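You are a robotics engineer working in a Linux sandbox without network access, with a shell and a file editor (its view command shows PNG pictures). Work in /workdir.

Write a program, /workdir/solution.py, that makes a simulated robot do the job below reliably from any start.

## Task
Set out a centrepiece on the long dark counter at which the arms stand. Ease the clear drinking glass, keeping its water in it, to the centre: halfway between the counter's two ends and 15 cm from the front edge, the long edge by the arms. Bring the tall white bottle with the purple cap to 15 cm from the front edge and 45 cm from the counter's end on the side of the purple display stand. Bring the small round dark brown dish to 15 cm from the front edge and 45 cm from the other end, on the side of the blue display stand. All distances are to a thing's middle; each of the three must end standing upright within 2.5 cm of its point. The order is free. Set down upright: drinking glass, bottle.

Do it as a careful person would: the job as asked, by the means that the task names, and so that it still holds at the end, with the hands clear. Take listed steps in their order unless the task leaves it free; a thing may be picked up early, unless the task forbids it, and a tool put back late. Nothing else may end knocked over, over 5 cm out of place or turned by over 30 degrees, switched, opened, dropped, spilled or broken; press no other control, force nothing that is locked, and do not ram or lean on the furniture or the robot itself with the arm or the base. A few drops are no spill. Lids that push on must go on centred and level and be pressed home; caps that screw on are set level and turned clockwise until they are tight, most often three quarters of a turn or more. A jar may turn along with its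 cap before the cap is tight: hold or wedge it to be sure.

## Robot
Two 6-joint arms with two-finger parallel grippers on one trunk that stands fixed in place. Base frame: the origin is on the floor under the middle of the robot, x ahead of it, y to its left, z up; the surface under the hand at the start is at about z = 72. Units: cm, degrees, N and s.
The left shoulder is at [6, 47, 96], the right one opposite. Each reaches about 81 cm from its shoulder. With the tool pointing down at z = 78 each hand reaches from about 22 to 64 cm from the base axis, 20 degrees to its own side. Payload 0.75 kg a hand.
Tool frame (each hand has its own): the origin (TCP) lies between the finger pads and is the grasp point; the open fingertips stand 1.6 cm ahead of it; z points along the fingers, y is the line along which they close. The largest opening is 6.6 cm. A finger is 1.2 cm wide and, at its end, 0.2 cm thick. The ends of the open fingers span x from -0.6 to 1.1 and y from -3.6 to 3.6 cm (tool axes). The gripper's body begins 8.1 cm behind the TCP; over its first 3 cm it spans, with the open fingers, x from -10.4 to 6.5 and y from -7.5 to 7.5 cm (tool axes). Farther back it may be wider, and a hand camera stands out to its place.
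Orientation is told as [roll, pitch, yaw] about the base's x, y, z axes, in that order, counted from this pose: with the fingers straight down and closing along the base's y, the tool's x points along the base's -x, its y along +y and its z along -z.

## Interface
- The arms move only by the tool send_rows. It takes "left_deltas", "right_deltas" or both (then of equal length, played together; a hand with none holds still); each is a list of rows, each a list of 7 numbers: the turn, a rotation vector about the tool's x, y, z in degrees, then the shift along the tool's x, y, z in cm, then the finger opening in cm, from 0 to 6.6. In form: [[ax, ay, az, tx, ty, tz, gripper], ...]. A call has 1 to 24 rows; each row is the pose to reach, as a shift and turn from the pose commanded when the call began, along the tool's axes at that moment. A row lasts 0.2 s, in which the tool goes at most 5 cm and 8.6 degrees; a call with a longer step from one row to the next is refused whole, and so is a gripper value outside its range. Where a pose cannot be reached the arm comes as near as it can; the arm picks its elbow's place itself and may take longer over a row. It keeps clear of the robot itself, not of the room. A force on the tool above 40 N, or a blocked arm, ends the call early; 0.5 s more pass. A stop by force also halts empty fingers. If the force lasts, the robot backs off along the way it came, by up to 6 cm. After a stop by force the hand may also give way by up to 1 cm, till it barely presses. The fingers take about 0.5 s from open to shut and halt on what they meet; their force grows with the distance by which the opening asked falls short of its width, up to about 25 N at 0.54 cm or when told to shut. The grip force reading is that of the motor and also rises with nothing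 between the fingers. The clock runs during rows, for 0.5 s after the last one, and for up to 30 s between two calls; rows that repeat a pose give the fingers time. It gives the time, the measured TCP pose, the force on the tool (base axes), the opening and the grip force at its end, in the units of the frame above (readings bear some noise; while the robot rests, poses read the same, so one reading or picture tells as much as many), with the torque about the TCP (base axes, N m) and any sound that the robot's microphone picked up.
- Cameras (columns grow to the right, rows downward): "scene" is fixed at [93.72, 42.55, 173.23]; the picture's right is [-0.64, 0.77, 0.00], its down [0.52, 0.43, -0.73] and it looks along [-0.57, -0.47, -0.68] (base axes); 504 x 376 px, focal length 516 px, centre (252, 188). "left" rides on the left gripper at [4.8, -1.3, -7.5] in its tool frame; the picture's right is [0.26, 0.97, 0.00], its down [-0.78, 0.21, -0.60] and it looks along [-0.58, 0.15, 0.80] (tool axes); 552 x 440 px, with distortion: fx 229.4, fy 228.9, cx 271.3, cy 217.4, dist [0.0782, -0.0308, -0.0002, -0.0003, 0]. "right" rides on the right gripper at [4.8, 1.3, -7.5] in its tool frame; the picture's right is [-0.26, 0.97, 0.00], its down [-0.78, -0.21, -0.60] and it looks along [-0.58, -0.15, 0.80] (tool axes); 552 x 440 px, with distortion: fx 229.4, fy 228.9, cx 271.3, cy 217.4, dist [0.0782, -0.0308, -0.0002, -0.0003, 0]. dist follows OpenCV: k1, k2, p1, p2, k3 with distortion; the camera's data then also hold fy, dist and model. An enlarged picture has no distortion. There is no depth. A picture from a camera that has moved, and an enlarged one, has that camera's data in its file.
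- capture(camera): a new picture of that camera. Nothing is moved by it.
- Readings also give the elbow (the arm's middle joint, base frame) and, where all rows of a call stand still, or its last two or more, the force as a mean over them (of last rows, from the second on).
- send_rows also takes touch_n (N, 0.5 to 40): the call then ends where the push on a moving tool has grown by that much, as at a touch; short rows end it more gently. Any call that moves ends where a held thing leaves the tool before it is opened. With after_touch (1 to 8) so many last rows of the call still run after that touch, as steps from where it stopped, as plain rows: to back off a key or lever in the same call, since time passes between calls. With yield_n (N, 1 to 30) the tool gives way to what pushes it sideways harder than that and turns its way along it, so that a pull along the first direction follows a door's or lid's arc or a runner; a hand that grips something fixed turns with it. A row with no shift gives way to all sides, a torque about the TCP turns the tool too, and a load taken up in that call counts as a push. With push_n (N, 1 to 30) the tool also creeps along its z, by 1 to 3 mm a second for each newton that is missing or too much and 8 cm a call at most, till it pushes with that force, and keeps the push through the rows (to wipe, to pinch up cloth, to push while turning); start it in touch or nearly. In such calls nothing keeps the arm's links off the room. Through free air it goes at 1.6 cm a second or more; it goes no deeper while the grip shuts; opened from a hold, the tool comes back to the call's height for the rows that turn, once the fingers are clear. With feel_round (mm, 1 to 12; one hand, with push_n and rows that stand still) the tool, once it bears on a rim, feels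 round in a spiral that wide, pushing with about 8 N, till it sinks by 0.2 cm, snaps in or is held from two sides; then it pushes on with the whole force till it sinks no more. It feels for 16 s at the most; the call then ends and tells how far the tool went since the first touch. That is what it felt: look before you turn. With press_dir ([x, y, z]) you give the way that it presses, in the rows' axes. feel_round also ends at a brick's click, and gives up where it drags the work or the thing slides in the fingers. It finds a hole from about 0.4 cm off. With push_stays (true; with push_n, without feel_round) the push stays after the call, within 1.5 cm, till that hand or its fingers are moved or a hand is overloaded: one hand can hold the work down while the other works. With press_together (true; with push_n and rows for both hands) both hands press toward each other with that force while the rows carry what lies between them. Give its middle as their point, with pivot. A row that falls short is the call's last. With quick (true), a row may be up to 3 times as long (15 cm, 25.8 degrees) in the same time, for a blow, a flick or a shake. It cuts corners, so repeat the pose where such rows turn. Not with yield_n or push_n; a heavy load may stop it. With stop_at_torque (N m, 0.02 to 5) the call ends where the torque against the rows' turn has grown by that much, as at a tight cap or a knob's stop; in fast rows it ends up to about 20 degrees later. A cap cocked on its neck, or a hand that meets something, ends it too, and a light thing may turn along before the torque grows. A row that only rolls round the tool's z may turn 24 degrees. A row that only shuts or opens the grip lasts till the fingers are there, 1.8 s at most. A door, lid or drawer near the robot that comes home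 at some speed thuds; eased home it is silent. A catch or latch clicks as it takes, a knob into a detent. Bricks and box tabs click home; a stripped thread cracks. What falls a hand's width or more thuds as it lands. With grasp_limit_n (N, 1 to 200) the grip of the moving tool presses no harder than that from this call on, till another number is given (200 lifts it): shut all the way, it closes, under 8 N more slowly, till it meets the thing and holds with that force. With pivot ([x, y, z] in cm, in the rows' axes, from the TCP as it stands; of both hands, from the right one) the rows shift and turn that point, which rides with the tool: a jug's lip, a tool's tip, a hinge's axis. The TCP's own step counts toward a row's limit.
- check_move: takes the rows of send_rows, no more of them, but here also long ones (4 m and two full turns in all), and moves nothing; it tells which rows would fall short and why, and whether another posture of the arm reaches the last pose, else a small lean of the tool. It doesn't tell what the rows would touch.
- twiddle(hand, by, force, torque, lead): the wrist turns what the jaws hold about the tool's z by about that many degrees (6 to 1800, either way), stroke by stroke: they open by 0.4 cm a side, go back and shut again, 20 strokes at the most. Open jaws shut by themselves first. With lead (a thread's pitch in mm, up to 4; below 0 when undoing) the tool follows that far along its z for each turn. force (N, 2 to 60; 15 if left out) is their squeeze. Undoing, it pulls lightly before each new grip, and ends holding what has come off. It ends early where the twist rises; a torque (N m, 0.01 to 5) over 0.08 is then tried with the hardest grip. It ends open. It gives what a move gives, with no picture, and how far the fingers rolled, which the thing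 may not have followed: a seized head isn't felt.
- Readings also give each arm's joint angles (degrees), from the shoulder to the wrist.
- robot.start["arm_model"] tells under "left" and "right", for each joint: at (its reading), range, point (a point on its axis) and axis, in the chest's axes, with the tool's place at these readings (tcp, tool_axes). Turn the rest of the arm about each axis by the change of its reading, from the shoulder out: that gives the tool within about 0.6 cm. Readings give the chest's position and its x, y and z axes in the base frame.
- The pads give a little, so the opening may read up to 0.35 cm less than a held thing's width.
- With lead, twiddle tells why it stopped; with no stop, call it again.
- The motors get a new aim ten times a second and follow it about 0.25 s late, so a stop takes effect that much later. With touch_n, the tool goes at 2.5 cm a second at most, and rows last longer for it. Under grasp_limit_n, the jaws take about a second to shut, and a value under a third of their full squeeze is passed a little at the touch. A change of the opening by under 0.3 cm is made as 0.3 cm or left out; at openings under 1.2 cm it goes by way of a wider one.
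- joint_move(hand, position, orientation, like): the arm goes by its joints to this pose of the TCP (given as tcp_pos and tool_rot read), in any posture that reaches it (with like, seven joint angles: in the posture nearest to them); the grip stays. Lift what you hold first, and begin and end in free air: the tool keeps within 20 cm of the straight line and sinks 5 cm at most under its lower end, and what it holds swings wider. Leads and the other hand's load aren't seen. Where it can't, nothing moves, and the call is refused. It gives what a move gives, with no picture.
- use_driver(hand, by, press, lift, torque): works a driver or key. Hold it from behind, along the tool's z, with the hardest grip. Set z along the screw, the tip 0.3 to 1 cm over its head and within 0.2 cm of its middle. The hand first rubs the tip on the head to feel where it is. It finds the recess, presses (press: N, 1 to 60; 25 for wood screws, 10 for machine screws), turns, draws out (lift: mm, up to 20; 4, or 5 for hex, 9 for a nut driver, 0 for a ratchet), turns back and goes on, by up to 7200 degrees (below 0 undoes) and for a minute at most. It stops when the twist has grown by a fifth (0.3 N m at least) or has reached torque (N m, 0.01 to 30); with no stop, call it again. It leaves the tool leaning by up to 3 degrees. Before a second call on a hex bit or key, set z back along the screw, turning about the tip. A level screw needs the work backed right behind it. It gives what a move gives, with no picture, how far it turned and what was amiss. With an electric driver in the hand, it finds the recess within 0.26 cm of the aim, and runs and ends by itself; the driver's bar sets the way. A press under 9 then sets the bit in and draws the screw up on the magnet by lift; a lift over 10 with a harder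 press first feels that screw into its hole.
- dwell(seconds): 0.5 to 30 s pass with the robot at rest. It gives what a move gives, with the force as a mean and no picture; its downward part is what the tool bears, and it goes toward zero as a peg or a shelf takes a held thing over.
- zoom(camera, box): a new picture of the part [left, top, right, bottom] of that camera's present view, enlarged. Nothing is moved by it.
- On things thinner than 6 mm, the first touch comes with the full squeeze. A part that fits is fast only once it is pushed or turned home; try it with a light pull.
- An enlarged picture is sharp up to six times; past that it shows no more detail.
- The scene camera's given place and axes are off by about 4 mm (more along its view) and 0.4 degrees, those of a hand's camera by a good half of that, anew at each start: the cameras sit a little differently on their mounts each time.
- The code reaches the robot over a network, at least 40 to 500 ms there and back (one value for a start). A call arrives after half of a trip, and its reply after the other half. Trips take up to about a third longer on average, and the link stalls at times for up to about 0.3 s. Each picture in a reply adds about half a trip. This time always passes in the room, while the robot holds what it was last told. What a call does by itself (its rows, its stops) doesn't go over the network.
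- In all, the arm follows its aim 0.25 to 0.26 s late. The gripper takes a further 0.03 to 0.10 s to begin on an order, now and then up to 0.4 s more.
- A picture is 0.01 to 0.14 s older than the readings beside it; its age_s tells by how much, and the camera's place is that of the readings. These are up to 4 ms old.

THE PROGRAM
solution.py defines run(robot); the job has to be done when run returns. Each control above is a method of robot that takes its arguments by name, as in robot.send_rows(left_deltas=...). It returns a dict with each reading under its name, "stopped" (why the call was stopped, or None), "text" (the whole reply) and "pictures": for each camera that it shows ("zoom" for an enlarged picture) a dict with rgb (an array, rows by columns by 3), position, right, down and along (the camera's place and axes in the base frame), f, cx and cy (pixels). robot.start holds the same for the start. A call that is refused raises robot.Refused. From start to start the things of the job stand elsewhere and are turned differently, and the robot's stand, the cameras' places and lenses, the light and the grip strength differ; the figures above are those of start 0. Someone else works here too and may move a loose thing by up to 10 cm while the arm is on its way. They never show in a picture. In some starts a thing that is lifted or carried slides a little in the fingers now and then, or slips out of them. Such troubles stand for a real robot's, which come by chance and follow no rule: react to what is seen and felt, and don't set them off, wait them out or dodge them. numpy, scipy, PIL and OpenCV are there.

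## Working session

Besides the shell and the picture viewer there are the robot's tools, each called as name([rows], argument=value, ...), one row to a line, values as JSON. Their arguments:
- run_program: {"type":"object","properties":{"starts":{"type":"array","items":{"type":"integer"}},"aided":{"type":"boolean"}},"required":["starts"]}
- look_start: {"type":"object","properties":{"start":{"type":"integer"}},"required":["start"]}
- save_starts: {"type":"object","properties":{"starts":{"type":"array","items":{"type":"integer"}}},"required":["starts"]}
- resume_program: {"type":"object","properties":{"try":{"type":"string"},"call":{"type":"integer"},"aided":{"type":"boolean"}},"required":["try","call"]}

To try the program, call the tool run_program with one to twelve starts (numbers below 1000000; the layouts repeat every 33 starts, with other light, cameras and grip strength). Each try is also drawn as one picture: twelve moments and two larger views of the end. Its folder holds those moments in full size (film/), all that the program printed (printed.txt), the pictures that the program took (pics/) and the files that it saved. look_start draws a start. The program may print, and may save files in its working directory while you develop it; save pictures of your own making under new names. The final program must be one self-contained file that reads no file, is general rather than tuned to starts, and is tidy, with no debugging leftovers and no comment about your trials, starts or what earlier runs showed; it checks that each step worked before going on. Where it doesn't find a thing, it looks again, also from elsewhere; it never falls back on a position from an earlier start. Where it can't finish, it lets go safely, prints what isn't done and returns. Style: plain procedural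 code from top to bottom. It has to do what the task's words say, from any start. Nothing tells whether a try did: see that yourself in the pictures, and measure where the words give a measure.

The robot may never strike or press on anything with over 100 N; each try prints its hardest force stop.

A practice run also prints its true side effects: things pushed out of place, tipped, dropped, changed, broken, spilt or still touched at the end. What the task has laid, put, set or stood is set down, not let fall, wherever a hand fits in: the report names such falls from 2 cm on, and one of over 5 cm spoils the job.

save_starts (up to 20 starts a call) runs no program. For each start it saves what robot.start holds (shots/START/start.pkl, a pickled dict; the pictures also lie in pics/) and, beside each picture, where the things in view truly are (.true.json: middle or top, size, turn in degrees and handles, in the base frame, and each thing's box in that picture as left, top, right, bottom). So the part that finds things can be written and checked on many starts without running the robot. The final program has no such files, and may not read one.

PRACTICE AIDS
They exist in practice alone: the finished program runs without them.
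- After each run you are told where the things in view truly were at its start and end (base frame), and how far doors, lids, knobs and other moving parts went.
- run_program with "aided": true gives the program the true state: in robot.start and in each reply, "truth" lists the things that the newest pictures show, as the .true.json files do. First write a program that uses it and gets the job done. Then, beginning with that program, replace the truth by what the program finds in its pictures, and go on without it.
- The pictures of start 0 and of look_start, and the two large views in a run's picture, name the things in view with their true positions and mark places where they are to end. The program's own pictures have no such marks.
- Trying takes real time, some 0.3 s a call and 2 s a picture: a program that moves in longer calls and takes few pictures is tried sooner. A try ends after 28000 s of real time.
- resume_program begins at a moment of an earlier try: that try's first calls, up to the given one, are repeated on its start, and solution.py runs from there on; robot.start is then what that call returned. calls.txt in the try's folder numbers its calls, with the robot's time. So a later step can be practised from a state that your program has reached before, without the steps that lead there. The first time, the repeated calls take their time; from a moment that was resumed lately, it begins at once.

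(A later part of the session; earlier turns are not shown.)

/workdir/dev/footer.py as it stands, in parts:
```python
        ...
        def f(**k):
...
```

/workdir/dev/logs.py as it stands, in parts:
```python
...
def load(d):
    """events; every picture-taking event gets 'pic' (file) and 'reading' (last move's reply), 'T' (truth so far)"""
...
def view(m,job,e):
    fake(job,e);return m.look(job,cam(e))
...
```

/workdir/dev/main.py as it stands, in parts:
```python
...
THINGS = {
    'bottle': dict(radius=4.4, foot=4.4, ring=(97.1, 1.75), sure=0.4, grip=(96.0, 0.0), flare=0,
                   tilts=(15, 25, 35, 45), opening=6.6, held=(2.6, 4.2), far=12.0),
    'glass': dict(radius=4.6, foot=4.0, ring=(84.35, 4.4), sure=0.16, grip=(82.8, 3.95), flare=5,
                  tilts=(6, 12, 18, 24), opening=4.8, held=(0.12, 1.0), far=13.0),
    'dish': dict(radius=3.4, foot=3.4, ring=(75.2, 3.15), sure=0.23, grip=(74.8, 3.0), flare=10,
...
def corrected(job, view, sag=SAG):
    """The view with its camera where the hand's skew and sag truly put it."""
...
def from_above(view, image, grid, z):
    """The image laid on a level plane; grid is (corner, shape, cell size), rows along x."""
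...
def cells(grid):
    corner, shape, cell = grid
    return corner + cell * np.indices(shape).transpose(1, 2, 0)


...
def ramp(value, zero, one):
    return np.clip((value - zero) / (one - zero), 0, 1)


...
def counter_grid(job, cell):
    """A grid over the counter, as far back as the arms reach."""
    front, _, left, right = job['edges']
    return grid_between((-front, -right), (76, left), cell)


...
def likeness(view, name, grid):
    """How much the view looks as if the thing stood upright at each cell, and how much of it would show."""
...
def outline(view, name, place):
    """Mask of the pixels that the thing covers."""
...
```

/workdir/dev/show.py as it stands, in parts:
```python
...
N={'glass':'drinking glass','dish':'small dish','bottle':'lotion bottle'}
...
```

View /workdir/v/z.png

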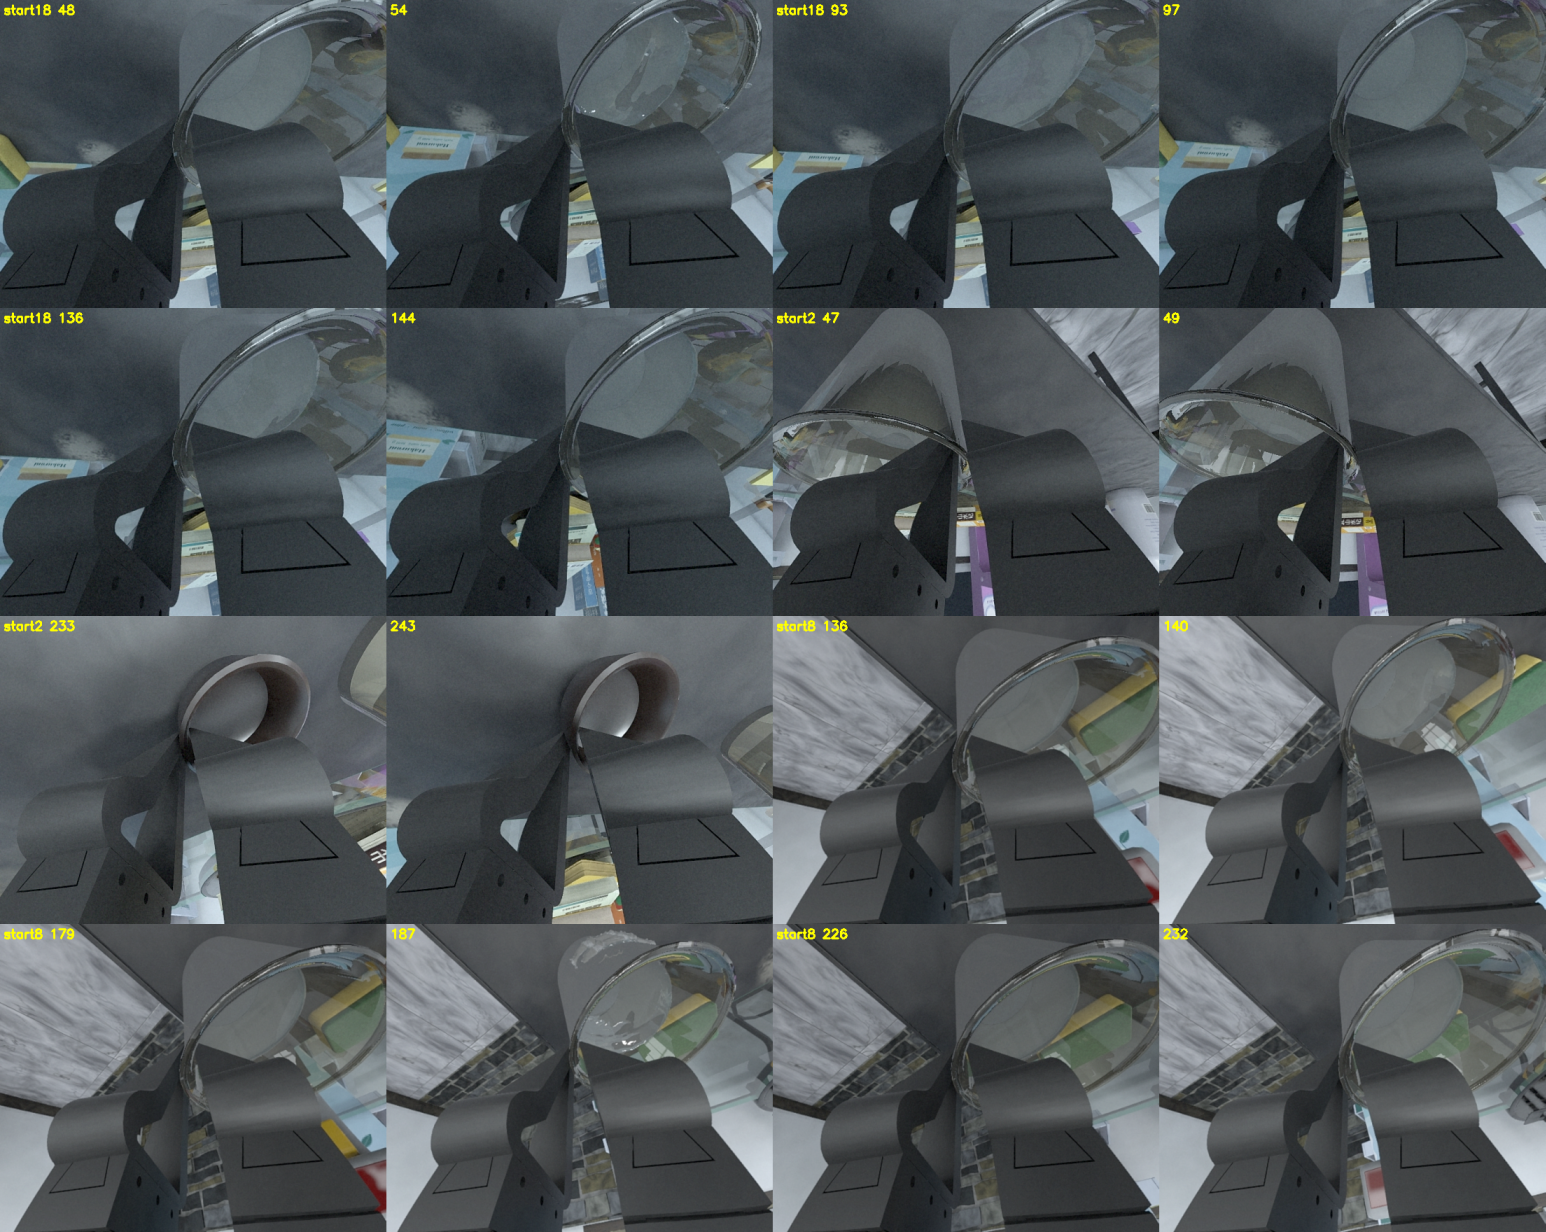

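```bash
cd /workdir/dev; python show.py 008_start8 118 345 | cut -c1-200 | grep -v "# still_held True\|# find\|# sight"
```

```text
  # next_move ('glass', ([34.35, -5.11]))
  # choose_hold ('glass', ('right', -1, 12, ([0., 0.])), ([34.35, -5.11]), [(([ 31.33, -64.48,  82.8 ]), ([[-0.86,  0.46,  0.22],       [ 0.46,  0.89, -0.02],       [-0.21,  0.09, -0.97]])), (([ 32.43
122 100.7 r [27.83, -64.19, 104.65] [4.6, -12.7, -26.3] F [1 0 8] gap 4.75   
123 102.1 r [28.56, -64.58, 95.4] [4.4, -12.7, -27.2] F [ 0 -1  7] gap 4.75   ([33.1, -61.0, 78.2], 0, 72.0)
126 104.0 r [30.09, -64.58, 87.63] [4.4, -12.0, -27.0] F [ 1 -3  8] gap 4.75   ([33.1, -61.0, 78.2], 0, 72.0)
129 105.4 r [30.55, -64.73, 84.69] [4.2, -12.4, -26.6] F [ 2 -2  8] gap 4.75   ([33.1, -61.0, 78.2], 0, 72.0)
131 106.7 r [30.96, -64.75, 82.8] [4.6, -12.6, -26.8] F [ 1 -3  7] gap 4.75   ([33.1, -61.0, 78.2], 0, 72.0)
  # approach ('glass', ([ 32.79, -61.21,  84.35]))
134 108.2 r [31.0, -64.69, 82.73] [4.6, -12.7, -26.8] F [ 3 -2 10] gap 0.43   ([32.9, -61.0, 78.3], 1, 71.9)
  # mark_hold [ 32.79 -61.21  84.35]
137 109.6 r [30.18, -64.09, 83.14] [5.0, -9.7, -26.9] F [ -2   1 -17] gap 0.43   
139 110.9 r [31.03, -64.7, 85.08] [4.3, -12.5, -26.9] F [ 0  0 -8] gap 0.46   
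  # still_held False
  # carry ('glass', False)
141 115.6 r [31.82, -65.35, 84.89] [3.7, -15.2, -26.6] F [ 0 -1 11] gap 0.46 push  ([33.6, -61.9, 78.4], 3, 71.8)
143 117.7 r [31.88, -65.35, 84.91] [3.7, -15.4, -26.7] F [ 3 -1  2] gap 4.79   ([33.4, -62.2, 78.2], 0, 72.0)
145 119.6 r [29.64, -64.45, 90.3] [4.3, -13.0, -26.6] F [  0   1 -11] gap 4.79   ([33.4, -62.2, 78.2], 0, 72.0)
147 121.0 r [29.59, -64.46, 103.77] [4.3, -13.1, -26.7] F [ 1 -1 -9] gap 4.79   
  # let_go right
  # next_move ('glass', ([34.35, -5.11]))
  # choose_hold ('glass', ('right', -1, 12, ([0., 0.])), ([34.35, -5.11]), [(([ 31.61, -65.82,  82.8 ]), ([[-0.85,  0.49,  0.22],       [ 0.49,  0.87, -0.03],       [-0.21,  0.09, -0.97]])), (([ 31.7 
165 135.6 r [28.28, -65.19, 104.53] [4.3, -12.5, -28.5] F [3 0 7] gap 4.79   
166 137.0 r [28.66, -65.75, 95.47] [4.4, -12.6, -28.8] F [ 1 -2  8] gap 4.79   ([33.4, -62.2, 78.2], 0, 72.0)
169 138.9 r [30.53, -66.08, 87.58] [4.5, -12.6, -28.8] F [ 1 -3  8] gap 4.79   ([33.4, -62.2, 78.2], 0, 72.0)
172 140.3 r [30.85, -65.88, 84.71] [4.6, -12.2, -28.8] F [-2  0  5] gap 4.79   ([33.4, -62.2, 78.2], 0, 72.0)
174 141.6 r [31.4, -65.94, 82.81] [4.4, -12.3, -28.9] F [ 1 -3  7] gap 4.79   ([33.4, -62.2, 78.2], 0, 72.0)
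  # approach ('glass', ([ 33.24, -62.5 ,  84.35]))
177 143.2 r [31.47, -65.88, 82.73] [4.4, -12.4, -28.8] F [-2  2  8] gap 0.43   ([33.4, -62.3, 78.2], 0, 72.0)
  # mark_hold [ 33.24 -62.5   84.35]
180 144.5 r [30.59, -65.12, 83.18] [4.9, -9.5, -28.5] F [ -1   1 -17] gap 0.43   
182 145.8 r [31.32, -65.72, 84.74] [4.5, -12.2, -28.9] F [ -1  -1 -15] gap 0.43   
184 147.4 r [32.23, -63.61, 85.0] [3.9, -13.1, -24.0] F [ 13 -10 -10] gap 0.43   
186 149.1 r [33.49, -60.77, 85.14] [4.1, -13.3, -18.6] F [10 -8 -8] gap 0.79   
  # still_held False
  # carry ('glass', False)
188 153.8 r [33.75, -60.81, 84.98] [3.7, -14.7, -18.2] F [ 0 -2  9] gap 0.49 push  ([34.9, -57.2, 78.4], 5, 71.7)
190 155.9 r [33.8, -60.82, 84.99] [3.9, -14.9, -17.9] F [1 1 0] gap 4.82   ([34.8, -57.7, 78.2], 0, 72.0)
192 157.7 r [31.55, -60.41, 90.57] [4.4, -12.9, -18.3] F [  0   0 -11] gap 4.82   ([34.8, -57.7, 78.2], 0, 72.0)
194 159.2 r [31.55, -60.41, 103.77] [4.4, -13.0, -18.5] F [ 0 -2 -9] gap 4.82   
  # let_go right
  # next_move ('glass', ([34.35, -5.11]))
  # choose_hold ('glass', ('right', -1, 12, ([0., 0.])), ([34.35, -5.11]), [(([ 33.35, -61.47,  82.8 ]), ([[-0.91,  0.35,  0.22],       [ 0.36,  0.93,  0.01],       [-0.21,  0.09, -0.97]])), (([ 34.48
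212 173.4 r [29.85, -61.67, 104.57] [4.2, -12.8, -19.8] F [1 0 7] gap 4.79   
213 174.8 r [30.54, -61.71, 95.55] [4.5, -12.5, -20.6] F [ 1 -2  8] gap 4.79   ([34.8, -57.7, 78.2], 0, 72.0)
216 176.8 r [32.55, -61.56, 87.52] [4.6, -12.4, -20.0] F [ 1 -3  7] gap 4.79   ([34.8, -57.7, 78.2], 0, 72.0)
219 178.1 r [32.78, -61.71, 84.73] [4.6, -12.4, -20.0] F [ 2 -3  8] gap 4.79   ([34.8, -57.7, 78.2], 0, 72.0)
221 179.4 r [33.21, -61.7, 82.78] [4.2, -12.8, -20.3] F [ 2 -1  6] gap 4.79   ([34.8, -57.7, 78.2], 0, 72.0)
  # approach ('glass', ([ 34.61, -57.96,  84.35]))
224 181.0 r [33.26, -61.6, 82.76] [4.4, -12.9, -20.5] F [ 3 -2 10] gap 0.4   ([34.6, -57.7, 78.3], 1, 72.0)
  # mark_hold [ 34.61 -57.96  84.35]
227 182.3 r [32.32, -61.05, 83.16] [4.8, -9.3, -20.0] F [ -2   0 -18] gap 0.4   
229 183.6 r [33.13, -61.48, 84.66] [4.4, -12.0, -19.7] F [  1   2 -15] gap 0.4   
231 185.3 r [34.52, -59.16, 84.98] [4.4, -12.8, -15.0] F [  2  -4 -12] gap 0.4   
  # still_held False
  # carry ('glass', False)
233 190.0 r [35.39, -59.56, 83.18] [3.6, -15.2, -14.6] F [ 4 -2  6] gap 0.4 push  ([36.6, -55.9, 78.5], 5, 71.7)
235 191.7 r [35.41, -59.59, 83.18] [3.6, -15.4, -14.5] F [-1  2  1] gap 4.82   ([36.9, -56.1, 78.2], 0, 72.0)
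237 193.5 r [33.2, -59.07, 88.87] [4.2, -13.6, -14.9] F [  1   2 -11] gap 4.82   ([36.9, -56.1, 78.2], 0, 72.0)
239 195.0 r [33.04, -58.95, 103.72] [4.2, -13.7, -15.1] F [ 0 -1 -9] gap 4.82   
  # let_go right
  # next_move ('glass', ([34.35, -5.11]))
  # choose_hold ('glass', ('right', -1, 12, ([0., 0.])), ([34.35, -5.11]), [(([ 35.79, -60.15,  82.8 ]), ([[-0.93,  0.29,  0.22],       [ 0.3 ,  0.95,  0.02],       [-0.21,  0.09, -0.97]])), (([ 35.5 
257 209.6 r [32.18, -60.03, 104.85] [4.3, -12.8, -16.2] F [1 0 8] gap 4.79   
258 211.0 r [33.19, -60.74, 95.37] [4.5, -12.4, -16.6] F [ 1 -2  8] gap 4.79   ([36.9, -56.1, 78.2], 0, 72.0)
261 212.9 r [34.23, -60.28, 87.56] [4.6, -12.4, -16.6] F [ 2 -2  8] gap 4.79   ([36.9, -56.1, 78.2], 0, 72.0)
264 214.3 r [34.8, -60.28, 84.77] [4.6, -12.4, -16.6] F [ 2 -2  7] gap 4.79   ([36.9, -56.1, 78.2], 0, 72.0)
266 215.6 r [35.27, -60.09, 82.78] [4.3, -12.7, -16.1] F [ 2 -1  8] gap 4.79   ([36.9, -56.1, 78.2], 0, 72.0)
  # approach ('glass', ([ 36.48, -56.34,  84.35]))
269 217.2 r [35.24, -59.95, 82.64] [4.4, -12.4, -16.1] F [-4  2  4] gap 0.3   ([36.4, -56.1, 78.3], 1, 71.9)
  # mark_hold [ 36.48 -56.34  84.35]
272 218.5 r [34.34, -59.44, 83.03] [4.8, -9.5, -16.5] F [ -2  -1 -17] gap 0.3   
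274 219.8 r [35.28, -59.91, 84.63] [4.5, -12.4, -16.3] F [  0   1 -15] gap 0.3   
276 221.3 r [35.99, -57.86, 84.94] [4.0, -13.1, -11.8] F [ 15  -6 -12] gap 0.3   
278 223.0 r [35.77, -54.65, 84.72] [4.0, -12.4, -6.5] F [ 14  -5 -10] gap 0.3   
280 224.7 r [36.31, -51.75, 84.73] [4.1, -12.6, -1.0] F [ 12  -4 -13] gap 0.3   
282 226.3 r [36.97, -49.05, 85.03] [4.1, -12.8, 4.2] F [-11   1  -7] gap 0.3   
284 228.0 r [38.98, -46.31, 84.88] [4.4, -13.0, 8.6] F [-15   0  -3] gap 0.26   
  # still_held False
  # carry ('glass', False)
286 232.7 r [39.72, -46.32, 83.39] [4.2, -14.1, 8.7] F [ 2 -2 10] gap 0.26 push  ([39.2, -42.4, 78.3], 2, 71.9)
288 235.0 r [39.67, -46.27, 83.37] [4.3, -14.0, 8.6] F [2 1 1] gap 4.79   ([39.4, -42.5, 78.2], 0, 72.0)
290 236.9 r [37.58, -46.89, 88.7] [4.9, -11.8, 8.6] F [ -1   0 -12] gap 4.79   ([39.4, -42.5, 78.2], 0, 72.0)
292 238.3 r [37.54, -46.97, 103.95] [4.9, -11.9, 8.6] F [ 2  0 -9] gap 4.79   
  # let_go right
  # next_move ('glass', ([34.35, -5.11]))
  # choose_hold ('glass', ('right', -1, 12, ([0., 0.])), ([34.35, -5.11]), [(([ 39.86, -46.49,  82.8 ]), ([[-0.97, -0.13,  0.19],       [-0.11,  0.99,  0.11],       [-0.21,  0.09, -0.97]])), (([ 40.92
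310 252.4 r [36.63, -47.87, 104.79] [3.9, -12.7, 8.1] F [1 1 7] gap 4.79   
311 253.9 r [37.65, -47.86, 95.25] [4.5, -12.5, 8.0] F [2 1 8] gap 4.79   ([39.4, -42.5, 78.2], 0, 72.0)
314 255.9 r [38.55, -47.03, 87.7] [4.6, -12.7, 7.8] F [ 3 -2  8] gap 4.79   ([39.4, -42.5, 78.2], 0, 72.0)
317 257.5 r [39.0, -46.68, 84.6] [4.5, -11.9, 8.2] F [-2 -1  6] gap 4.79   ([39.4, -42.5, 78.2], 0, 72.0)
319 258.7 r [39.62, -46.43, 82.73] [4.5, -12.3, 8.1] F [-4 -1  6] gap 4.79   ([39.4, -42.5, 78.2], 0, 72.0)
  # approach ('glass', ([ 39.1 , -42.59,  84.35]))
322 260.3 r [39.77, -46.4, 82.73] [4.5, -12.8, 8.4] F [3 1 6] gap 0.36   ([39.2, -42.5, 78.3], 1, 72.0)
  # mark_hold [ 39.1  -42.59  84.35]
325 261.7 r [38.75, -46.42, 83.03] [4.8, -9.5, 7.5] F [ -2  -2 -17] gap 0.36   
327 263.0 r [39.7, -46.39, 84.73] [4.3, -12.1, 8.1] F [ -1   0 -16] gap 0.36   
329 264.7 r [41.24, -43.99, 85.94] [3.8, -14.2, 12.4] F [-13  -1  -4] gap 0.36   
331 266.4 r [42.62, -41.01, 85.04] [4.4, -13.1, 15.6] F [-15  -3   1] gap 0.59   
  # still_held False
  # carry ('glass', False)
333 271.1 r [42.92, -40.95, 84.9] [4.2, -13.5, 15.7] F [-10  -3   5] gap 0.4 push  ([41.7, -37.3, 78.4], 2, 71.9)
335 273.2 r [42.93, -40.94, 84.9] [4.3, -13.5, 15.8] F [1 1 1] gap 4.79   ([41.8, -37.5, 78.2], 0, 72.0)
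337 275.1 r [41.24, -41.83, 90.41] [4.6, -11.6, 15.9] F [ -2   0 -11] gap 4.79   ([41.8, -37.5, 78.2], 0, 72.0)
339 276.6 r [41.27, -41.85, 103.92] [4.9, -11.6, 16.0] F [  0   1 -10] gap 4.79   
  # let_go right
```

```bash
cd /workdir/dev; cat > sv1.py <<'EOF'
from logs import *
import main as m,sys
np.set_printoptions(precision=2,suppress=True,linewidth=220)
for d in sorted(glob.glob('../runs/'+sys.argv[1]+'*')):
    L=load(d[8:]);E={k:[] for k in N}
    for e in L:
        if e['kind']!='fn': continue
        T=e['T']
        if e['fn']=='find_goals':
            t=T['table top']['top'];xf=round(t[0]-35.7)
            print(d[8:],'goal err',*[e['data'][k]-[xf+15,t[1]+o] for k,o in(('bottle',17),('glass',0),('dish',-17))],t)
        if e['fn']=='find_things':
            for k,p in e['data'].items(): E[k].append(np.r_[T[N[k]]['centre'][:2],p-T[N[k]]['centre'][:2]])
    for k in N: print('   ',k,' '.join('(%d,%d:%.1f,%.1f)'%tuple(x) for x in E[k]))
EOF
python sv1.py 008; cat fd1.py; cat stat1.py
```

```text
008_start0 goal err [0.13 0.47] [0.16 0.35] [0.18 0.23] [59.7, -10.0, 72.0]
    glass (34,-54:-0.1,0.6) (34,-54:-0.5,0.6) (40,-9:-0.2,-0.1) (40,-9:-0.2,-0.1) (40,-9:-0.4,-0.1)
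    dish (35,-40:-0.3,0.6) (35,-40:-0.5,0.4) (35,-40:-0.5,0.6) (30,-40:-0.6,0.6) (39,-27:-0.5,0.2)
    bottle (29,1:-0.5,0.1) (39,6:0.1,0.8) (39,6:-0.1,1.0) (39,6:-0.1,1.0) (39,6:-0.1,1.0)
008_start14 goal err [0.44 0.6 ] [0.56 0.16] [ 0.69 -0.29] [59.7, -10.0, 72.0]
    glass (62,-41:-0.3,-0.3) (62,-41:0.1,-0.5) (39,-8:-0.0,-1.0) (39,-8:-0.0,-1.2)
    dish (50,-26:0.1,-0.5) (39,-26:0.4,-0.5) (39,-26:0.2,-0.5) (39,-26:0.4,-0.5)
    bottle (51,10:-0.6,0.8) (51,10:-0.6,0.4) (51,10:-0.6,0.4) (39,6:1.1,0.5)
008_start18 goal err [0.12 0.23] [ 0.04 -0.04] [-0.05 -0.3 ] [59.7, 0.0, 72.0]
    glass (37,-22:-0.3,-0.0) (40,-20:-0.3,-0.1) (40,-20:-0.2,-0.1) (43,-15:-0.3,-0.2) (39,0:0.2,-0.3) (39,0:0.2,-0.3) (39,0:0.2,-0.1)
    dish (30,-10:-0.2,-0.3) (30,-10:-0.2,-0.3) (30,-10:-0.2,-0.3) (30,-10:-0.2,-0.3) (30,-10:-0.2,-0.3) (30,-10:-0.4,-0.3) (30,-10:-0.4,-0.3) (38,-17:-0.3,-0.3)
    bottle (28,27:-0.1,0.3) (28,27:-0.3,0.3) (28,27:-0.3,0.3) (28,27:-0.1,0.5) (28,27:-0.7,1.1) (39,17:0.0,0.2) (39,17:-0.2,0.2) (39,17:-0.2,0.2)
008_start2 goal err [0.14 0.57] [0.13 0.21] [ 0.11 -0.14] [64.7, 0.0, 72.0]
    glass (36,-23:-0.1,-0.1) (36,-23:-0.2,-0.4) (45,0:0.1,0.1) (45,0:0.1,0.1) (45,0:0.1,-0.1)
    dish (44,-10:-0.3,-0.6) (44,-10:-0.1,-0.4) (44,-10:-0.1,-0.4) (44,-10:-0.3,-0.4) (44,-17:-0.4,-0.3)
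    bottle (42,43:-0.5,0.1) (42,43:-0.7,0.3) (42,43:-0.7,0.3) (44,17:-0.7,0.5) (44,17:-0.7,0.5)
008_start8 goal err [0.31 0.07] [ 0.35 -0.11] [ 0.39 -0.3 ] [54.8, -5.0, 72.0]
    glass (33,-61:0.0,0.0) (33,-61:0.0,0.0) (33,-61:0.0,0.0) (33,-62:0.1,-0.2) (34,-57:-0.1,-0.1) (36,-56:0.0,-0.3) (39,-42:-0.1,-0.1) (41,-37:-0.1,-0.3) (46,-18:-0.3,-0.5) (47,-16:-0.4,-0.6) (34,-4:-0.2,-0.2) (34,-4:-0.4,-0.2)
    dish (31,-35:-0.3,-0.2) (35,-42:-0.2,0.0) (34,-22:-0.3,-0.2) (34,-22:-0.3,-0.4) (34,-22:-0.3,-0.4) (34,-22:-0.3,-0.4) (34,-22:-0.3,-0.2) (34,-22:-0.3,-0.4) (34,-22:-0.3,-0.4) (34,-22:-0.3,-0.2) (34,-22:-0.3,-0.4) (34,-22:-0.3,-0.2)
    bottle (23,15:-0.2,0.5) (23,15:-0.4,0.3) (23,15:-0.4,0.3) (23,15:-0.4,0.3) (23,15:-0.4,0.3) (23,15:-0.4,0.3) (23,15:-0.4,0.3) (23,15:-0.4,0.3) (23,15:-0.4,0.3) (23,15:-0.4,0.3) (23,15:-0.4,0.3) (34,11:0.8,0.0)
008_start9 goal err [0.53 0.56] [0.56 0.19] [ 0.6  -0.19] [54.7, -10.0, 72.0]
    glass (42,-41:-0.2,-0.1) (34,-9:-0.2,0.1) (34,-9:0.0,0.1) (34,-9:0.0,0.1) (34,-9:0.0,0.1) (34,-9:0.0,0.1) (34,-9:0.0,0.1)
    dish (23,-40:0.0,0.3) (23,-40:-0.6,0.3) (23,-40:-0.6,0.3) (23,-40:-0.6,0.3) (23,-40:-0.6,0.3) (24,-49:-0.4,0.2) (34,-26:-0.4,0.0)
    bottle (23,18:0.3,0.6) (23,18:0.1,0.4) (34,6:-1.3,-0.1) (35,6:0.8,0.7) (33,7:-0.6,-1.1) (33,7:0.0,0.5) (33,7:-0.4,-0.9)
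from logs import *
import main as m,sys
np.set_printoptions(precision=2,suppress=True,linewidth=200)
def surveys(pref,most=4):
  for d in sorted(glob.glob('../runs/'+pref+'*')):
    L=load(d[8:]);job={};k=0;done=[]
    for i,e in enumerate(L):
        if e['kind']=='fn' and e['fn']=='measure_counter': job.update(e['data'])
        if e['kind']=='call' and e['call']=='capture' and e['args']['camera']=='scene':
            s=[x for x in L[:i] if x['kind']=='fn' and x['fn']=='survey'][-1]
            ev=[x for x in L[:i] if x['kind']=='call' and x['call']=='capture' and s['n0']<x['n']<=s['n']]+[e]
            if not all(n in e['T'] for n in N.values()): continue
            T={n:np.array(e['T'][N[n]]['centre'][:2]) for n in N}
            if e['T'][N['glass']]['tilt']>20: continue
            key=np.concatenate(list(T.values()))
            if any(np.abs(key-o).max()<3 for o in done) or len(done)>=most: continue
            done.append(key)
            yield d[8:]+'@%d'%e['n'],job,ev,T
if __name__=='__main__':
  for tag,job,ev,T in surveys('007'):
    V=[m.corrected(job,view(m,job,x)) for x in ev[-17:]]
    grid=m.counter_grid(job,0.2);P=m.cells(grid);tol=cv2.getStructuringElement(cv2.MORPH_ELLIPSE,(7,7));out=[]
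    for name in N:
        d=np.linalg.norm(P-T[name],axis=2);tot=w=0;per=[]
        for v in V:
            s,share=m.likeness(v,name,grid)
            slant=np.linalg.norm(P-v['place'][:2],axis=2)/(v['place'][2]-min(m.THINGS[name]['ring'][0],85))
            wt=m.ramp(share,.5,.8)*m.ramp(slant,2.5,1.5)
            if name!='bottle': wt*=1-m.from_above(v,m.outline(v,'bottle',T['bottle']),grid,m.THINGS[name]['ring'][0])
            s=cv2.dilate(s*(wt>0),tol);tot+=s*wt;w+=wt
            i=np.unravel_index(d.argmin(),d.shape);per.append('%d'%round(10*max(s[i],0)) if wt[i]>0.3 else '.')
        S=cv2.GaussianBlur(tot/(w+1),(0,0),2);f=np.where(d>5,S,0);b=np.where(d<2,S,0)
        out.append('%s %.2f/%.2f %s e%.1f %s'%(name[0],b.max(),f.max(),P.reshape(-1,2)[f.argmax()].round().astype(int),d.ravel()[b.argmax()],''.join(per)))
    print(tag[9:],' | '.join(out))
from logs import *
import main as m,sys
np.set_printoptions(precision=2,suppress=True,linewidth=200)
rows={}
for d in sorted(glob.glob('../runs/'+sys.argv[1]+'*')):
    L=load(d[8:]);seen={}
    calls=[e for e in L if e['kind']=='call' and e['call']=='send_rows']
    for i,e in enumerate(L):
        if e['kind']!='fn': continue
        if e['fn']=='choose_hold' and e['data'][1]: name=e['data'][0];hand,side,tilt,sw=e['data'][1];S=[];seen[name]=seen.get(name,0)+1
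        if e['fn']=='sight' and e['data'][3] is not None:
            S.append(e['data'][3]-np.r_[e['T'][N[name]]['centre'][:2],0])
        if e['fn']=='carry' and e['data'][1] and seen[name]<=2:
            a=[c for c in calls if c['n']<=e['n0']][-2:];b=[c for c in calls if c['n']<=e['n']][-1];after=[c for c in calls if c['n']>e['n']]
            tr=lambda c:th(c['truth']).get(N[name]) if 'truth' in c else None
            Rz=lambda c:m.about_z(c['reply'][hand+'_tool_rot'][2])[:2,:2]*[1,side]
            if not all(tr(c) for c in a+[b]+after[:3]): continue
            close=(np.array(tr(a[1])['centre'])-tr(a[0])['centre'])[:2]@Rz(a[0])
            path=[x for x in L[:i] if x['kind']=='fn' and x['fn']=='next_move'][-1]['data'][1]
            o=[k for k,c in enumerate(after) if list(c['args'].values())[0][0][6]>0][0]
            print(d[12:],name,hand[0],side,tilt,'far',S[0][:2]@Rz(a[0]),'near',S[-1][:2]@Rz(a[0]),'dz %.1f'%S[-1][2],'close',close,'gap',a[1]['reply'][hand+'_finger_gap'],b['reply'][hand+'_finger_gap'],'tilt',tr(b)['tilt'],'foot',tr(b)['foot_top_z'][0],'dn',round(tr(after[o-1])['centre'][2]-tr(after[o+1])['centre'][2],1),'end',(np.array(tr(after[o+1])['centre'][:2])-path)@Rz(b))
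```

```bash
cd /workdir/dev; cat > fd2.py <<'EOF'
from logs import *
import main as m,sys
np.set_printoptions(precision=1,suppress=True,linewidth=250)
def surveys(pref,most=9):
  for d in sorted(glob.glob('../runs/'+pref+'*')):
    L=load(d[8:]);job={};done=[]
    for i,e in enumerate(L):
        if e['kind']=='fn' and e['fn']=='measure_counter': job.update(e['data'])
        if e['kind']=='call' and e['call']=='capture' and e['args']['camera']=='scene':
            s=[x for x in L[:i] if x['kind']=='fn' and x['fn']=='survey'][-1]
            ev=[x for x in L[:i] if x['kind']=='call' and x['call']=='capture' and s['n0']<x['n']<=s['n']]+[e]
            if not all(n in e['T'] for n in N.values()): continue
            T={n:np.array(e['T'][N[n]]['centre'][:2]) for n in N}
            key=np.concatenate(list(T.values()))
            if any(np.abs(key-o).max()<8 for o in done) or len(done)>=most: continue
            done.append(key)
            yield d[8:]+'@%d'%e['n'],job,ev,T
if __name__=='__main__':
  for tag,job,ev,T in surveys(sys.argv[1]):
    V=[m.corrected(job,view(m,job,x)) for x in ev[-11:]]
    grid=m.counter_grid(job,0.2);P=m.cells(grid);tol=cv2.getStructuringElement(cv2.MORPH_ELLIPSE,(7,7))
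    for name in sys.argv[2:]:
        d=np.linalg.norm(P-T[name],axis=2);tot=w=0;per=[];acc=[]
        for k,v in enumerate(V):
            s,share=m.likeness(v,name,grid)
            slant=np.linalg.norm(P-v['place'][:2],axis=2)/(v['place'][2]-min(m.THINGS[name]['ring'][0],85))
            wt=m.ramp(share,.5,.8)*m.ramp(slant,1.6,0.9)
            if name!='bottle': wt*=1-m.from_above(v,m.outline(v,'bottle',T['bottle']),grid,m.THINGS[name]['ring'][0])
            b=np.where(d<2.5,s*(wt>0),0);i=np.unravel_index(b.argmax(),b.shape)
            if wt[i]>0.1 and b.max()>0: per.append('%d:%d%s'%(k,100*b.max(),P[i]-T[name]));acc.append(np.r_[P[i]-T[name],wt[i]*b.max()**2])
            s=cv2.dilate(s*(wt>0),tol);tot+=s*wt;w+=wt
        S=cv2.GaussianBlur(tot/(w+1),(0,0),2);f=np.where(d>5,S,0);b=np.where(d<2,S,0);acc=np.array(acc)
        print(tag[9:],name[0],T[name].round(),'%.2f/%.2f'%(b.max(),f.max()),'e',P.reshape(-1,2)[b.argmax()]-T[name],'avg',acc[:,2]@acc[:,:2]/acc[:,2].sum(),' '.join(per))
EOF
python fd2.py 008 bottle
```

```text
0@33 b [29.  2.] 0.72/0.23 e [-0.5  0.7] avg [-0.4  0.6] 2:96[-0.7  1.3] 3:95[-0.5 -0.3] 10:99[-0.1  0.9]
0@89 b [39.  7.] 0.65/0.22 e [0.1 0.8] avg [0.1 0.8] 0:99[-0.1  1.4] 1:88[-0.1 -1.2] 4:52[0.9 0.6] 10:97[0.3 1. ]
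0@174 b [39.  7.] 0.65/0.23 e [-0.1  1. ] avg [0.2 1. ] 0:99[-0.3  1.2] 1:69[1.1 0.2] 4:50[0.9 0.6] 10:98[0.3 1. ]
0@260 b [39.  7.] 0.65/0.23 e [-0.1  1. ] avg [0.3 1. ] 0:99[-0.1  1.2] 1:73[ 0.9 -0.2] 4:46[0.9 1. ] 10:98[0.3 1. ]
14@33 b [52. 10.] 0.64/0.22 e [-0.6  0.8] avg [-0.6  0.7] 0:99[-1.   1.2] 1:93[-0.8 -2.2] 2:99[-0.4  1. ] 10:85[-0.  -1.6]
14@88 b [52. 10.] 0.65/0.23 e [-0.6  0.4] avg [-0.8  0.6] 0:99[-1.  1.] 1:93[-0.8 -2.2] 2:99[-0.8  1. ] 10:86[-0.  -1.6]
14@163 b [52. 10.] 0.65/0.23 e [-0.6  0.4] avg [-0.8  0.6] 0:99[-1.  1.] 1:92[-1.  -2.2] 2:99[-0.8  1. ] 10:87[-0.  -1.6]
14@219 b [39.  7.] 0.53/0.23 e [1.1 0.5] avg [ 0.1 -0.1] 0:98[-0.3  0.5] 1:96[-0.3 -1.9] 4:82[1.1 0.3]
18@32 b [29. 27.] 0.54/0.31 e [-0.5  1.1] avg [-0.5  0.4] 0:84[-0.5  1.1] 2:83[-0.5 -0.5] 8:99[-0.7  0.9] 10:39[0.3 1.1]
18@226 b [29. 27.] 0.50/0.32 e [-0.7  1.1] avg [-0.5  0.5] 0:84[-0.5  1.1] 2:83[-0.5 -0.5] 8:99[-0.7  0.9] 10:15[0.5 1.5]
18@284 b [39. 18.] 0.68/0.31 e [0.  0.2] avg [-0.4  0.1] 0:99[-0.8  0.4] 2:96[-1.   0.2] 4:58[-0.2  0.6] 10:94[ 0.6 -0.4]
18@354 b [39. 18.] 0.69/0.33 e [-0.2  0.2] avg [-0.3 -0. ] 0:99[-0.6 -0. ] 2:96[-1.   0.2] 4:57[-0.2  0.6] 10:98[ 0.6 -0.4]
2@31 b [43. 44.] 0.66/0.19 e [-0.7  0.3] avg [-0.8  0.3] 0:84[-0.7  0.3] 4:92[-0.5  0.3] 6:64[-0.7  0.3] 8:91[-1.3  0.3]
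2@153 b [43. 44.] 0.66/0.20 e [-0.7  0.3] avg [-0.8  0.3] 0:86[-0.7  0.1] 4:91[-0.5  0.5] 6:64[-0.7  0.3] 8:91[-1.3  0.3]
2@217 b [44. 17.] 0.67/0.19 e [-0.7  0.5] avg [-0.7  0.3] 0:96[-0.5  0.1] 2:95[-0.9  0.3] 4:76[-0.7  0.5] 10:71[-1.3  0.7]
8@32 b [24. 16.] 0.48/0.26 e [-0.2  0.5] avg [-0.1  0.2] 2:56[0.  0.7] 10:99[-0.2 -0.1]
8@120 b [24. 16.] 0.50/0.25 e [-0.4  0.3] avg [-0.4  0.2] 2:61[-0.4  0.7] 10:98[-0.4 -0.1]
8@308 b [24. 16.] 0.50/0.25 e [-0.4  0.3] avg [-0.4  0.3] 2:61[-0.4  0.9] 10:98[-0.4 -0.1]
8@412 b [24. 16.] 0.50/0.25 e [-0.4  0.3] avg [-0.4  0.2] 2:61[-0.4  0.7] 10:98[-0.4 -0.1]
8@516 b [24. 16.] 0.50/0.25 e [-0.4  0.3] avg [-0.4  0.2] 2:61[-0.4  0.7] 10:99[-0.4 -0.1]
8@572 b [34. 12.] 0.54/0.25 e [0.8 0. ] avg [-0.5  0. ] 0:78[0.4 0. ] 2:45[-2.   0.8] 10:99[-0.4 -0.2]
9@32 b [24. 18.] 0.53/0.21 e [0.1 0.4] avg [0.1 0.6] 2:61[-0.1  0.4] 10:99[0.1 0.6]
9@103 b [24. 18.] 0.53/0.21 e [0.1 0.4] avg [0.1 0.6] 2:61[0.1 0.6] 10:99[0.1 0.6]
9@161 b [35.  6.] 0.60/0.21 e [-1.3 -0.1] avg [-0.3 -0.1] 0:25[1.5 0.7] 2:2[-2.3  0.9] 3:99[-0.9 -0.9] 10:96[0.1 0.7]
9@286 b [34.  8.] 0.49/0.22 e [0.  0.5] avg [-0.2 -0.4] 0:0[2.  0.5] 2:46[-1.4  0.7] 3:99[-0.6 -1.5] 10:97[0.2 0.7]
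9@351 b [34.  8.] 0.60/0.19 e [-0.4 -0.9] avg [-0.4 -0.2] 0:3[1.8 0.9] 2:48[-1.4  0.9] 3:99[-0.8 -1.5] 10:97[0.2 0.7]
```

```bash
cd /workdir/dev; python fd2.py 008 dish | cut -c1-230; python fd2.py 008 glass | cut -c1-230
```

```text
0@33 d [ 36. -40.] 0.52/0.19 e [-0.7  0.6] avg [-0.5  0.6] 1:71[-0.9 -0. ] 3:64[-0.9  1.2] 5:74[-0.3  1. ] 7:64[ 0.9 -0.4] 9:59[-0.7  0.4] 10:77[-0.3  0.8]
0@89 d [ 36. -40.] 0.50/0.17 e [-0.5  0.4] avg [-0.4  0.6] 1:61[-0.7 -0.2] 3:68[-0.7  1. ] 5:72[-0.3  1. ] 9:61[-0.5 -0. ] 10:76[-0.3  0.8]
0@174 d [ 36. -40.] 0.49/0.18 e [-0.5  0.6] avg [-0.4  0.7] 1:62[-0.7 -0. ] 3:64[-0.7  1.2] 5:73[-0.3  1.2] 9:55[-0.1  0.2] 10:75[-0.3  0.8]
0@260 d [ 40. -27.] 0.53/0.19 e [-0.5  0.2] avg [-0.4  0.3] 1:67[-0.5 -0.4] 3:76[-0.7  0.8] 5:63[-0.7  0.6] 9:78[-0.3 -0.2] 10:71[-0.3  0.6]
14@33 d [ 51. -26.] 0.58/0.17 e [ 0.1 -0.5] avg [ 0.2 -0.4] 0:13[-0.5  1.9] 1:81[-0.1 -0.3] 3:77[ 0.3 -0.3] 5:70[ 0.5 -0.1] 7:77[ 0.1 -0.7] 10:72[ 0.3 -0.9]
14@88 d [ 40. -27.] 0.53/0.20 e [ 0.4 -0.5] avg [ 0.4 -0.4] 1:75[ 0.2 -0.1] 2:61[-0.   1.9] 3:70[ 0.8 -0.3] 5:60[ 0.4 -0.5] 9:82[ 0.2 -0.9] 10:69[ 0.4 -1.1]
14@163 d [ 40. -27.] 0.54/0.17 e [ 0.2 -0.5] avg [ 0.3 -0.5] 1:69[-0.  -0.3] 3:75[ 0.6 -0.3] 5:60[ 0.6 -0.5] 9:83[-0.  -0.9] 10:69[ 0.4 -1.1]
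14@219 d [ 40. -27.] 0.56/0.18 e [ 0.4 -0.5] avg [ 0.3 -0.4] 1:80[ 0.2 -0.1] 2:63[-0.   1.9] 3:70[ 0.6 -0.3] 5:67[ 0.6 -0.5] 9:80[-0.  -0.9] 10:69[ 0.4 -1.1]
18@32 d [ 30. -10.] 0.40/0.18 e [-0.4 -0.3] avg [-0.4 -0.2] 2:65[-0.4  0.3] 3:57[-0.8 -0.1] 9:73[-0.4 -0.5] 10:29[ 0.4 -0.9]
18@226 d [ 30. -10.] 0.41/0.18 e [-0.2 -0.3] avg [-0.5 -0.3] 2:67[-0.4  0.3] 3:53[-1.2 -0.1] 9:71[-0.4 -0.7] 10:45[ 0.2 -0.7]
18@284 d [ 30. -10.] 0.37/0.18 e [-0.4 -0.3] avg [-0.5 -0.2] 2:66[-0.4  0.3] 3:53[-1.  -0.1] 9:69[-0.4 -0.7] 10:27[ 0.4 -0.9]
18@354 d [ 39. -18.] 0.50/0.18 e [-0.3 -0.3] avg [-0.4 -0.3] 1:69[-0.1 -0.7] 2:72[-0.5  0.7] 3:60[-1.1 -0.3] 5:53[ 0.3 -0.7] 9:78[-0.5 -0.5] 10:49[ 0.3 -0.7]
2@31 d [ 44. -10.] 0.46/0.16 e [-0.3 -0.4] avg [-0.4 -0.3] 1:67[-0.3 -1.4] 2:67[-0.3  0.6] 3:67[-0.7 -0.2] 5:68[-0.3  0. ] 10:67[-0.5  0.2]
2@153 d [ 44. -10.] 0.44/0.16 e [-0.1 -0.4] avg [-0.3 -0.3] 0:31[-0.1  0.2] 1:70[-0.1 -1.2] 3:55[-0.7 -0.2] 4:0[1.7 1.8] 5:73[-0.3  0. ] 10:68[-0.5  0.2]
2@217 d [ 44. -10.] 0.45/0.17 e [-0.3 -0.4] avg [-0.3 -0.3] 0:18[-0.3  0.4] 1:71[-0.1 -1. ] 3:63[-0.7 -0.2] 5:70[-0.3  0. ] 10:68[-0.5  0.2]
8@32 d [ 32. -35.] 0.50/0.15 e [-0.3 -0.2] avg [-0.4 -0.2] 1:67[-0.5  0.2] 3:57[-0.5 -0.2] 9:66[-0.5 -0.6] 10:66[-0.1 -0.4]
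8@120 d [ 34. -22.] 0.53/0.15 e [-0.3 -0.2] avg [-0.3 -0.1] 1:68[-0.3  0. ] 2:68[-0.9  0.6] 3:69[-0.1 -0.2] 9:72[-0.3 -0.6] 10:68[-0.1 -0.4]
8@308 d [ 34. -22.] 0.52/0.15 e [-0.3 -0.2] avg [-0.2 -0.1] 1:70[-0.1 -0.2] 2:66[-0.9  0.6] 3:66[-0.1 -0.2] 9:66[-0.3 -0.4] 10:68[-0.1 -0.4]
8@412 d [ 34. -22.] 0.53/0.16 e [-0.3 -0.4] avg [-0.3 -0.2] 1:69[-0.3 -0.2] 2:69[-0.9  0.6] 3:64[-0.3 -0.2] 9:70[-0.3 -0.6] 10:68[-0.1 -0.4]
8@516 d [ 34. -22.] 0.53/0.15 e [-0.3 -0.4] avg [-0.3 -0.2] 1:66[-0.1 -0.2] 2:68[-0.9  0.6] 3:69[-0.3 -0.2] 9:71[-0.3 -0.6] 10:68[-0.1 -0.4]
8@572 d [ 34. -22.] 0.53/0.15 e [-0.3 -0.2] avg [-0.2 -0.1] 1:67[-0.1 -0.2] 2:66[-0.9  0.8] 3:70[-0.1 -0.2] 9:70[-0.3 -0.6] 10:69[-0.1 -0.4]
9@32 d [ 24. -40.] 0.43/0.17 e [-0.6  0.3] avg [-0.2  0.3] 3:57[0.8 0.7] 9:58[-0.2 -0.3] 10:82[-0.8  0.3]
9@103 d [ 24. -40.] 0.46/0.18 e [-0.6  0.3] avg [-0.4  0.4] 3:59[0.2 0.3] 9:63[-0.4  0.1] 10:80[-0.8  0.5]
9@161 d [ 24. -40.] 0.44/0.18 e [-0.6  0.3] avg [-0.   0.4] 3:60[1.  0.7] 9:61[-0.2 -0.1] 10:77[-0.8  0.5]
9@286 d [ 25. -50.] 0.44/0.21 e [-0.4  0.2] avg [-0.1  0.2] 3:65[0.2 0.2] 9:70[0. 0.] 10:66[-0.8  0.4]
9@351 d [ 35. -27.] 0.46/0.17 e [-0.4  0. ] avg [-0.3 -0. ] 1:57[-0.2 -0.4] 3:52[ 0.  -0.4] 9:69[-0.2 -0.2] 10:73[-0.8  0.4]
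0@33 g [ 34. -55.] 0.37/0.09 e [-0.5  0.4] avg [-0.6  0.3] 3:43[-1.3  1. ] 7:55[-0.1  0.2] 9:75[-0.5 -0. ] 10:44[-0.5  0.8]
0@89 g [ 34. -55.] 0.37/0.09 e [-0.5  0.6] avg [-0.3  0.3] 3:49[-0.5  1. ] 9:74[-0.3 -0. ] 10:43[-0.5  0.8]
0@174 g [ 40. -10.] 0.25/0.07 e [-0.2 -0.1] avg [-0.2 -0. ] 1:43[-0.2 -0.7] 3:35[-1.   0.3] 10:45[-0.2  0.5]
0@260 g [ 40. -10.] 0.26/0.06 e [-0.4 -0.1] avg [-0.3 -0. ] 1:43[-0.2 -0.7] 3:42[-1.   0.3] 10:44[-0.2  0.5]
14@33 g [ 63. -42.] 0.21/0.09 e [-0.1 -0.3] avg [ 0.2 -0.4] 1:20[-0.3  0.1] 3:12[ 0.1 -0.1] 7:39[ 0.3 -0.3] 9:24[-0.5 -0.5] 10:46[ 0.5 -0.7]
14@88 g [ 63. -42.] 0.20/0.09 e [ 0.1 -0.5] avg [ 0.1 -0.5] 1:19[-0.5  0.1] 3:18[ 0.1 -0.3] 7:37[ 0.1 -0.3] 9:20[-0.9 -0.7] 10:43[ 0.5 -0.7]
14@163 g [40. -9.] 0.26/0.08 e [-0. -1.] avg [ 0.1 -0.8] 1:48[-0.2 -0.8] 3:43[ 0.8 -0.6] 10:49[ 0.4 -1.2]
14@219 g [40. -9.] 0.24/0.09 e [-0.  -1.2] avg [-0.  -0.9] 0:0[ 2.2 -1.2] 1:37[-0.2 -0.8] 3:45[-0.  -1.2] 10:48[ 0.6 -1. ]
18@32 g [ 37. -22.] 0.43/0.10 e [-0.3 -0. ] avg [-0.2 -0. ] 1:60[ 0.1 -0. ] 3:76[-0.5 -0. ] 9:49[-0.3 -0. ] 10:39[ 0.3 -0.4]
18@226 g [39. -0.] 0.20/0.10 e [ 0.2 -0.3] avg [ 0.3 -0.4] 0:46[-0.2  0.5] 1:47[ 0.2 -0.7] 10:38[ 0.4 -0.5]
18@284 g [39. -0.] 0.16/0.11 e [ 0.2 -0.3] avg [ 0.2 -0.3] 0:54[-0.2  0.5] 1:43[ 0.2 -0.9] 10:27[ 0.4 -0.5]
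18@354 g [39. -0.] 0.17/0.10 e [ 0.2 -0.1] avg [ 0.2 -0.1] 0:51[-0.2  0.7] 1:45[ 0.2 -0.9] 10:31[ 0.4 -0.3]
2@31 g [ 37. -23.] 0.46/0.13 e [-0.1 -0.3] avg [-0.1 -0.3] 1:67[ 0.1 -0.7] 3:78[-0.3 -0.1] 5:47[ 0.3 -0.1] 9:47[-0.1 -0.5] 10:52[-0.1  0.3]
2@153 g [45.  1.] 0.27/0.12 e [0.1 0.1] avg [ 0. -0.] 0:38[0.1 0.7] 1:40[ 0.1 -1.5] 4:41[0.3 0.3] 5:56[-0.1 -0.1] 10:49[-0.3  0.3]
2@217 g [45.  1.] 0.28/0.12 e [0.1 0.1] avg [ 0. -0.] 0:37[0.1 0.9] 1:44[-0.1 -1.3] 4:43[0.3 0.3] 5:53[ 0.1 -0.1] 10:51[-0.3  0.3]
8@32 g [ 33. -61.] 0.31/0.08 e [0. 0.] avg [ 0.2 -0.1] 3:38[0.  0.6] 7:39[-0.2 -0.2] 9:49[0. 0.] 10:45[ 0.4 -0.6]
8@120 g [ 33. -61.] 0.32/0.07 e [0. 0.] avg [ 0.2 -0.1] 3:44[0.  0.6] 9:49[ 0.  -0.2] 10:46[ 0.4 -0.6]
8@308 g [ 39. -42.] 0.38/0.08 e [-0.1 -0.1] avg [-0.2 -0.1] 1:56[-0.1  0.1] 5:45[ 0.1 -0.3] 7:49[ 0.1 -0.3] 9:37[-0.9 -0.1] 10:54[-0.3 -0.3]
8@412 g [ 47. -18.] 0.26/0.08 e [-0.3 -0.5] avg [-0.3 -0.4] 1:41[-0.9 -0.7] 3:24[-0.3 -0.7] 5:41[-0.3 -0.1] 7:30[ 0.1 -1.1] 10:35[-0.1 -0.1]
8@516 g [35. -4.] 0.34/0.08 e [-0.2 -0.2] avg [-0.  -0.3] 2:46[-0.4  0. ] 3:67[ 0.2 -0.4] 10:40[ 0.  -0.8]
8@572 g [35. -4.] 0.35/0.07 e [-0.4 -0.2] avg [-0.  -0.3] 2:46[-0.4  0. ] 3:76[ 0.  -0.4] 10:40[ 0.2 -0.4]
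9@32 g [ 42. -42.] 0.32/0.09 e [-0.4 -0.1] avg [-0.4 -0. ] 1:40[-0.6 -0.1] 5:32[ 0.  -0.3] 7:63[-0.2 -0.1] 9:33[-1.  -0.3] 10:42[-0.8  0.3]
9@103 g [34. -9.] 0.35/0.07 e [-0.2  0.1] avg [0.1 0.1] 2:44[0.2 0.5] 3:64[ 0.2 -0.1] 9:46[-0.4 -0.3] 10:41[-0.4  0.1]
9@161 g [34. -9.] 0.37/0.09 e [0.  0.1] avg [0.2 0.1] 2:43[0.4 0.3] 3:73[ 0.2 -0.1] 10:43[-0.4  0.1]
9@286 g [34. -9.] 0.36/0.09 e [0.  0.1] avg [0.2 0.2] 2:47[0.4 0.5] 3:73[ 0.2 -0.1] 9:54[-0.2 -0.3] 10:41[-0.4  0.7]
9@351 g [34. -9.] 0.37/0.07 e [0.  0.1] avg [0.2 0.2] 2:49[0.4 0.5] 3:67[ 0.2 -0.1] 9:53[-0.2 -0.3] 10:41[-0.4  0.7]
```

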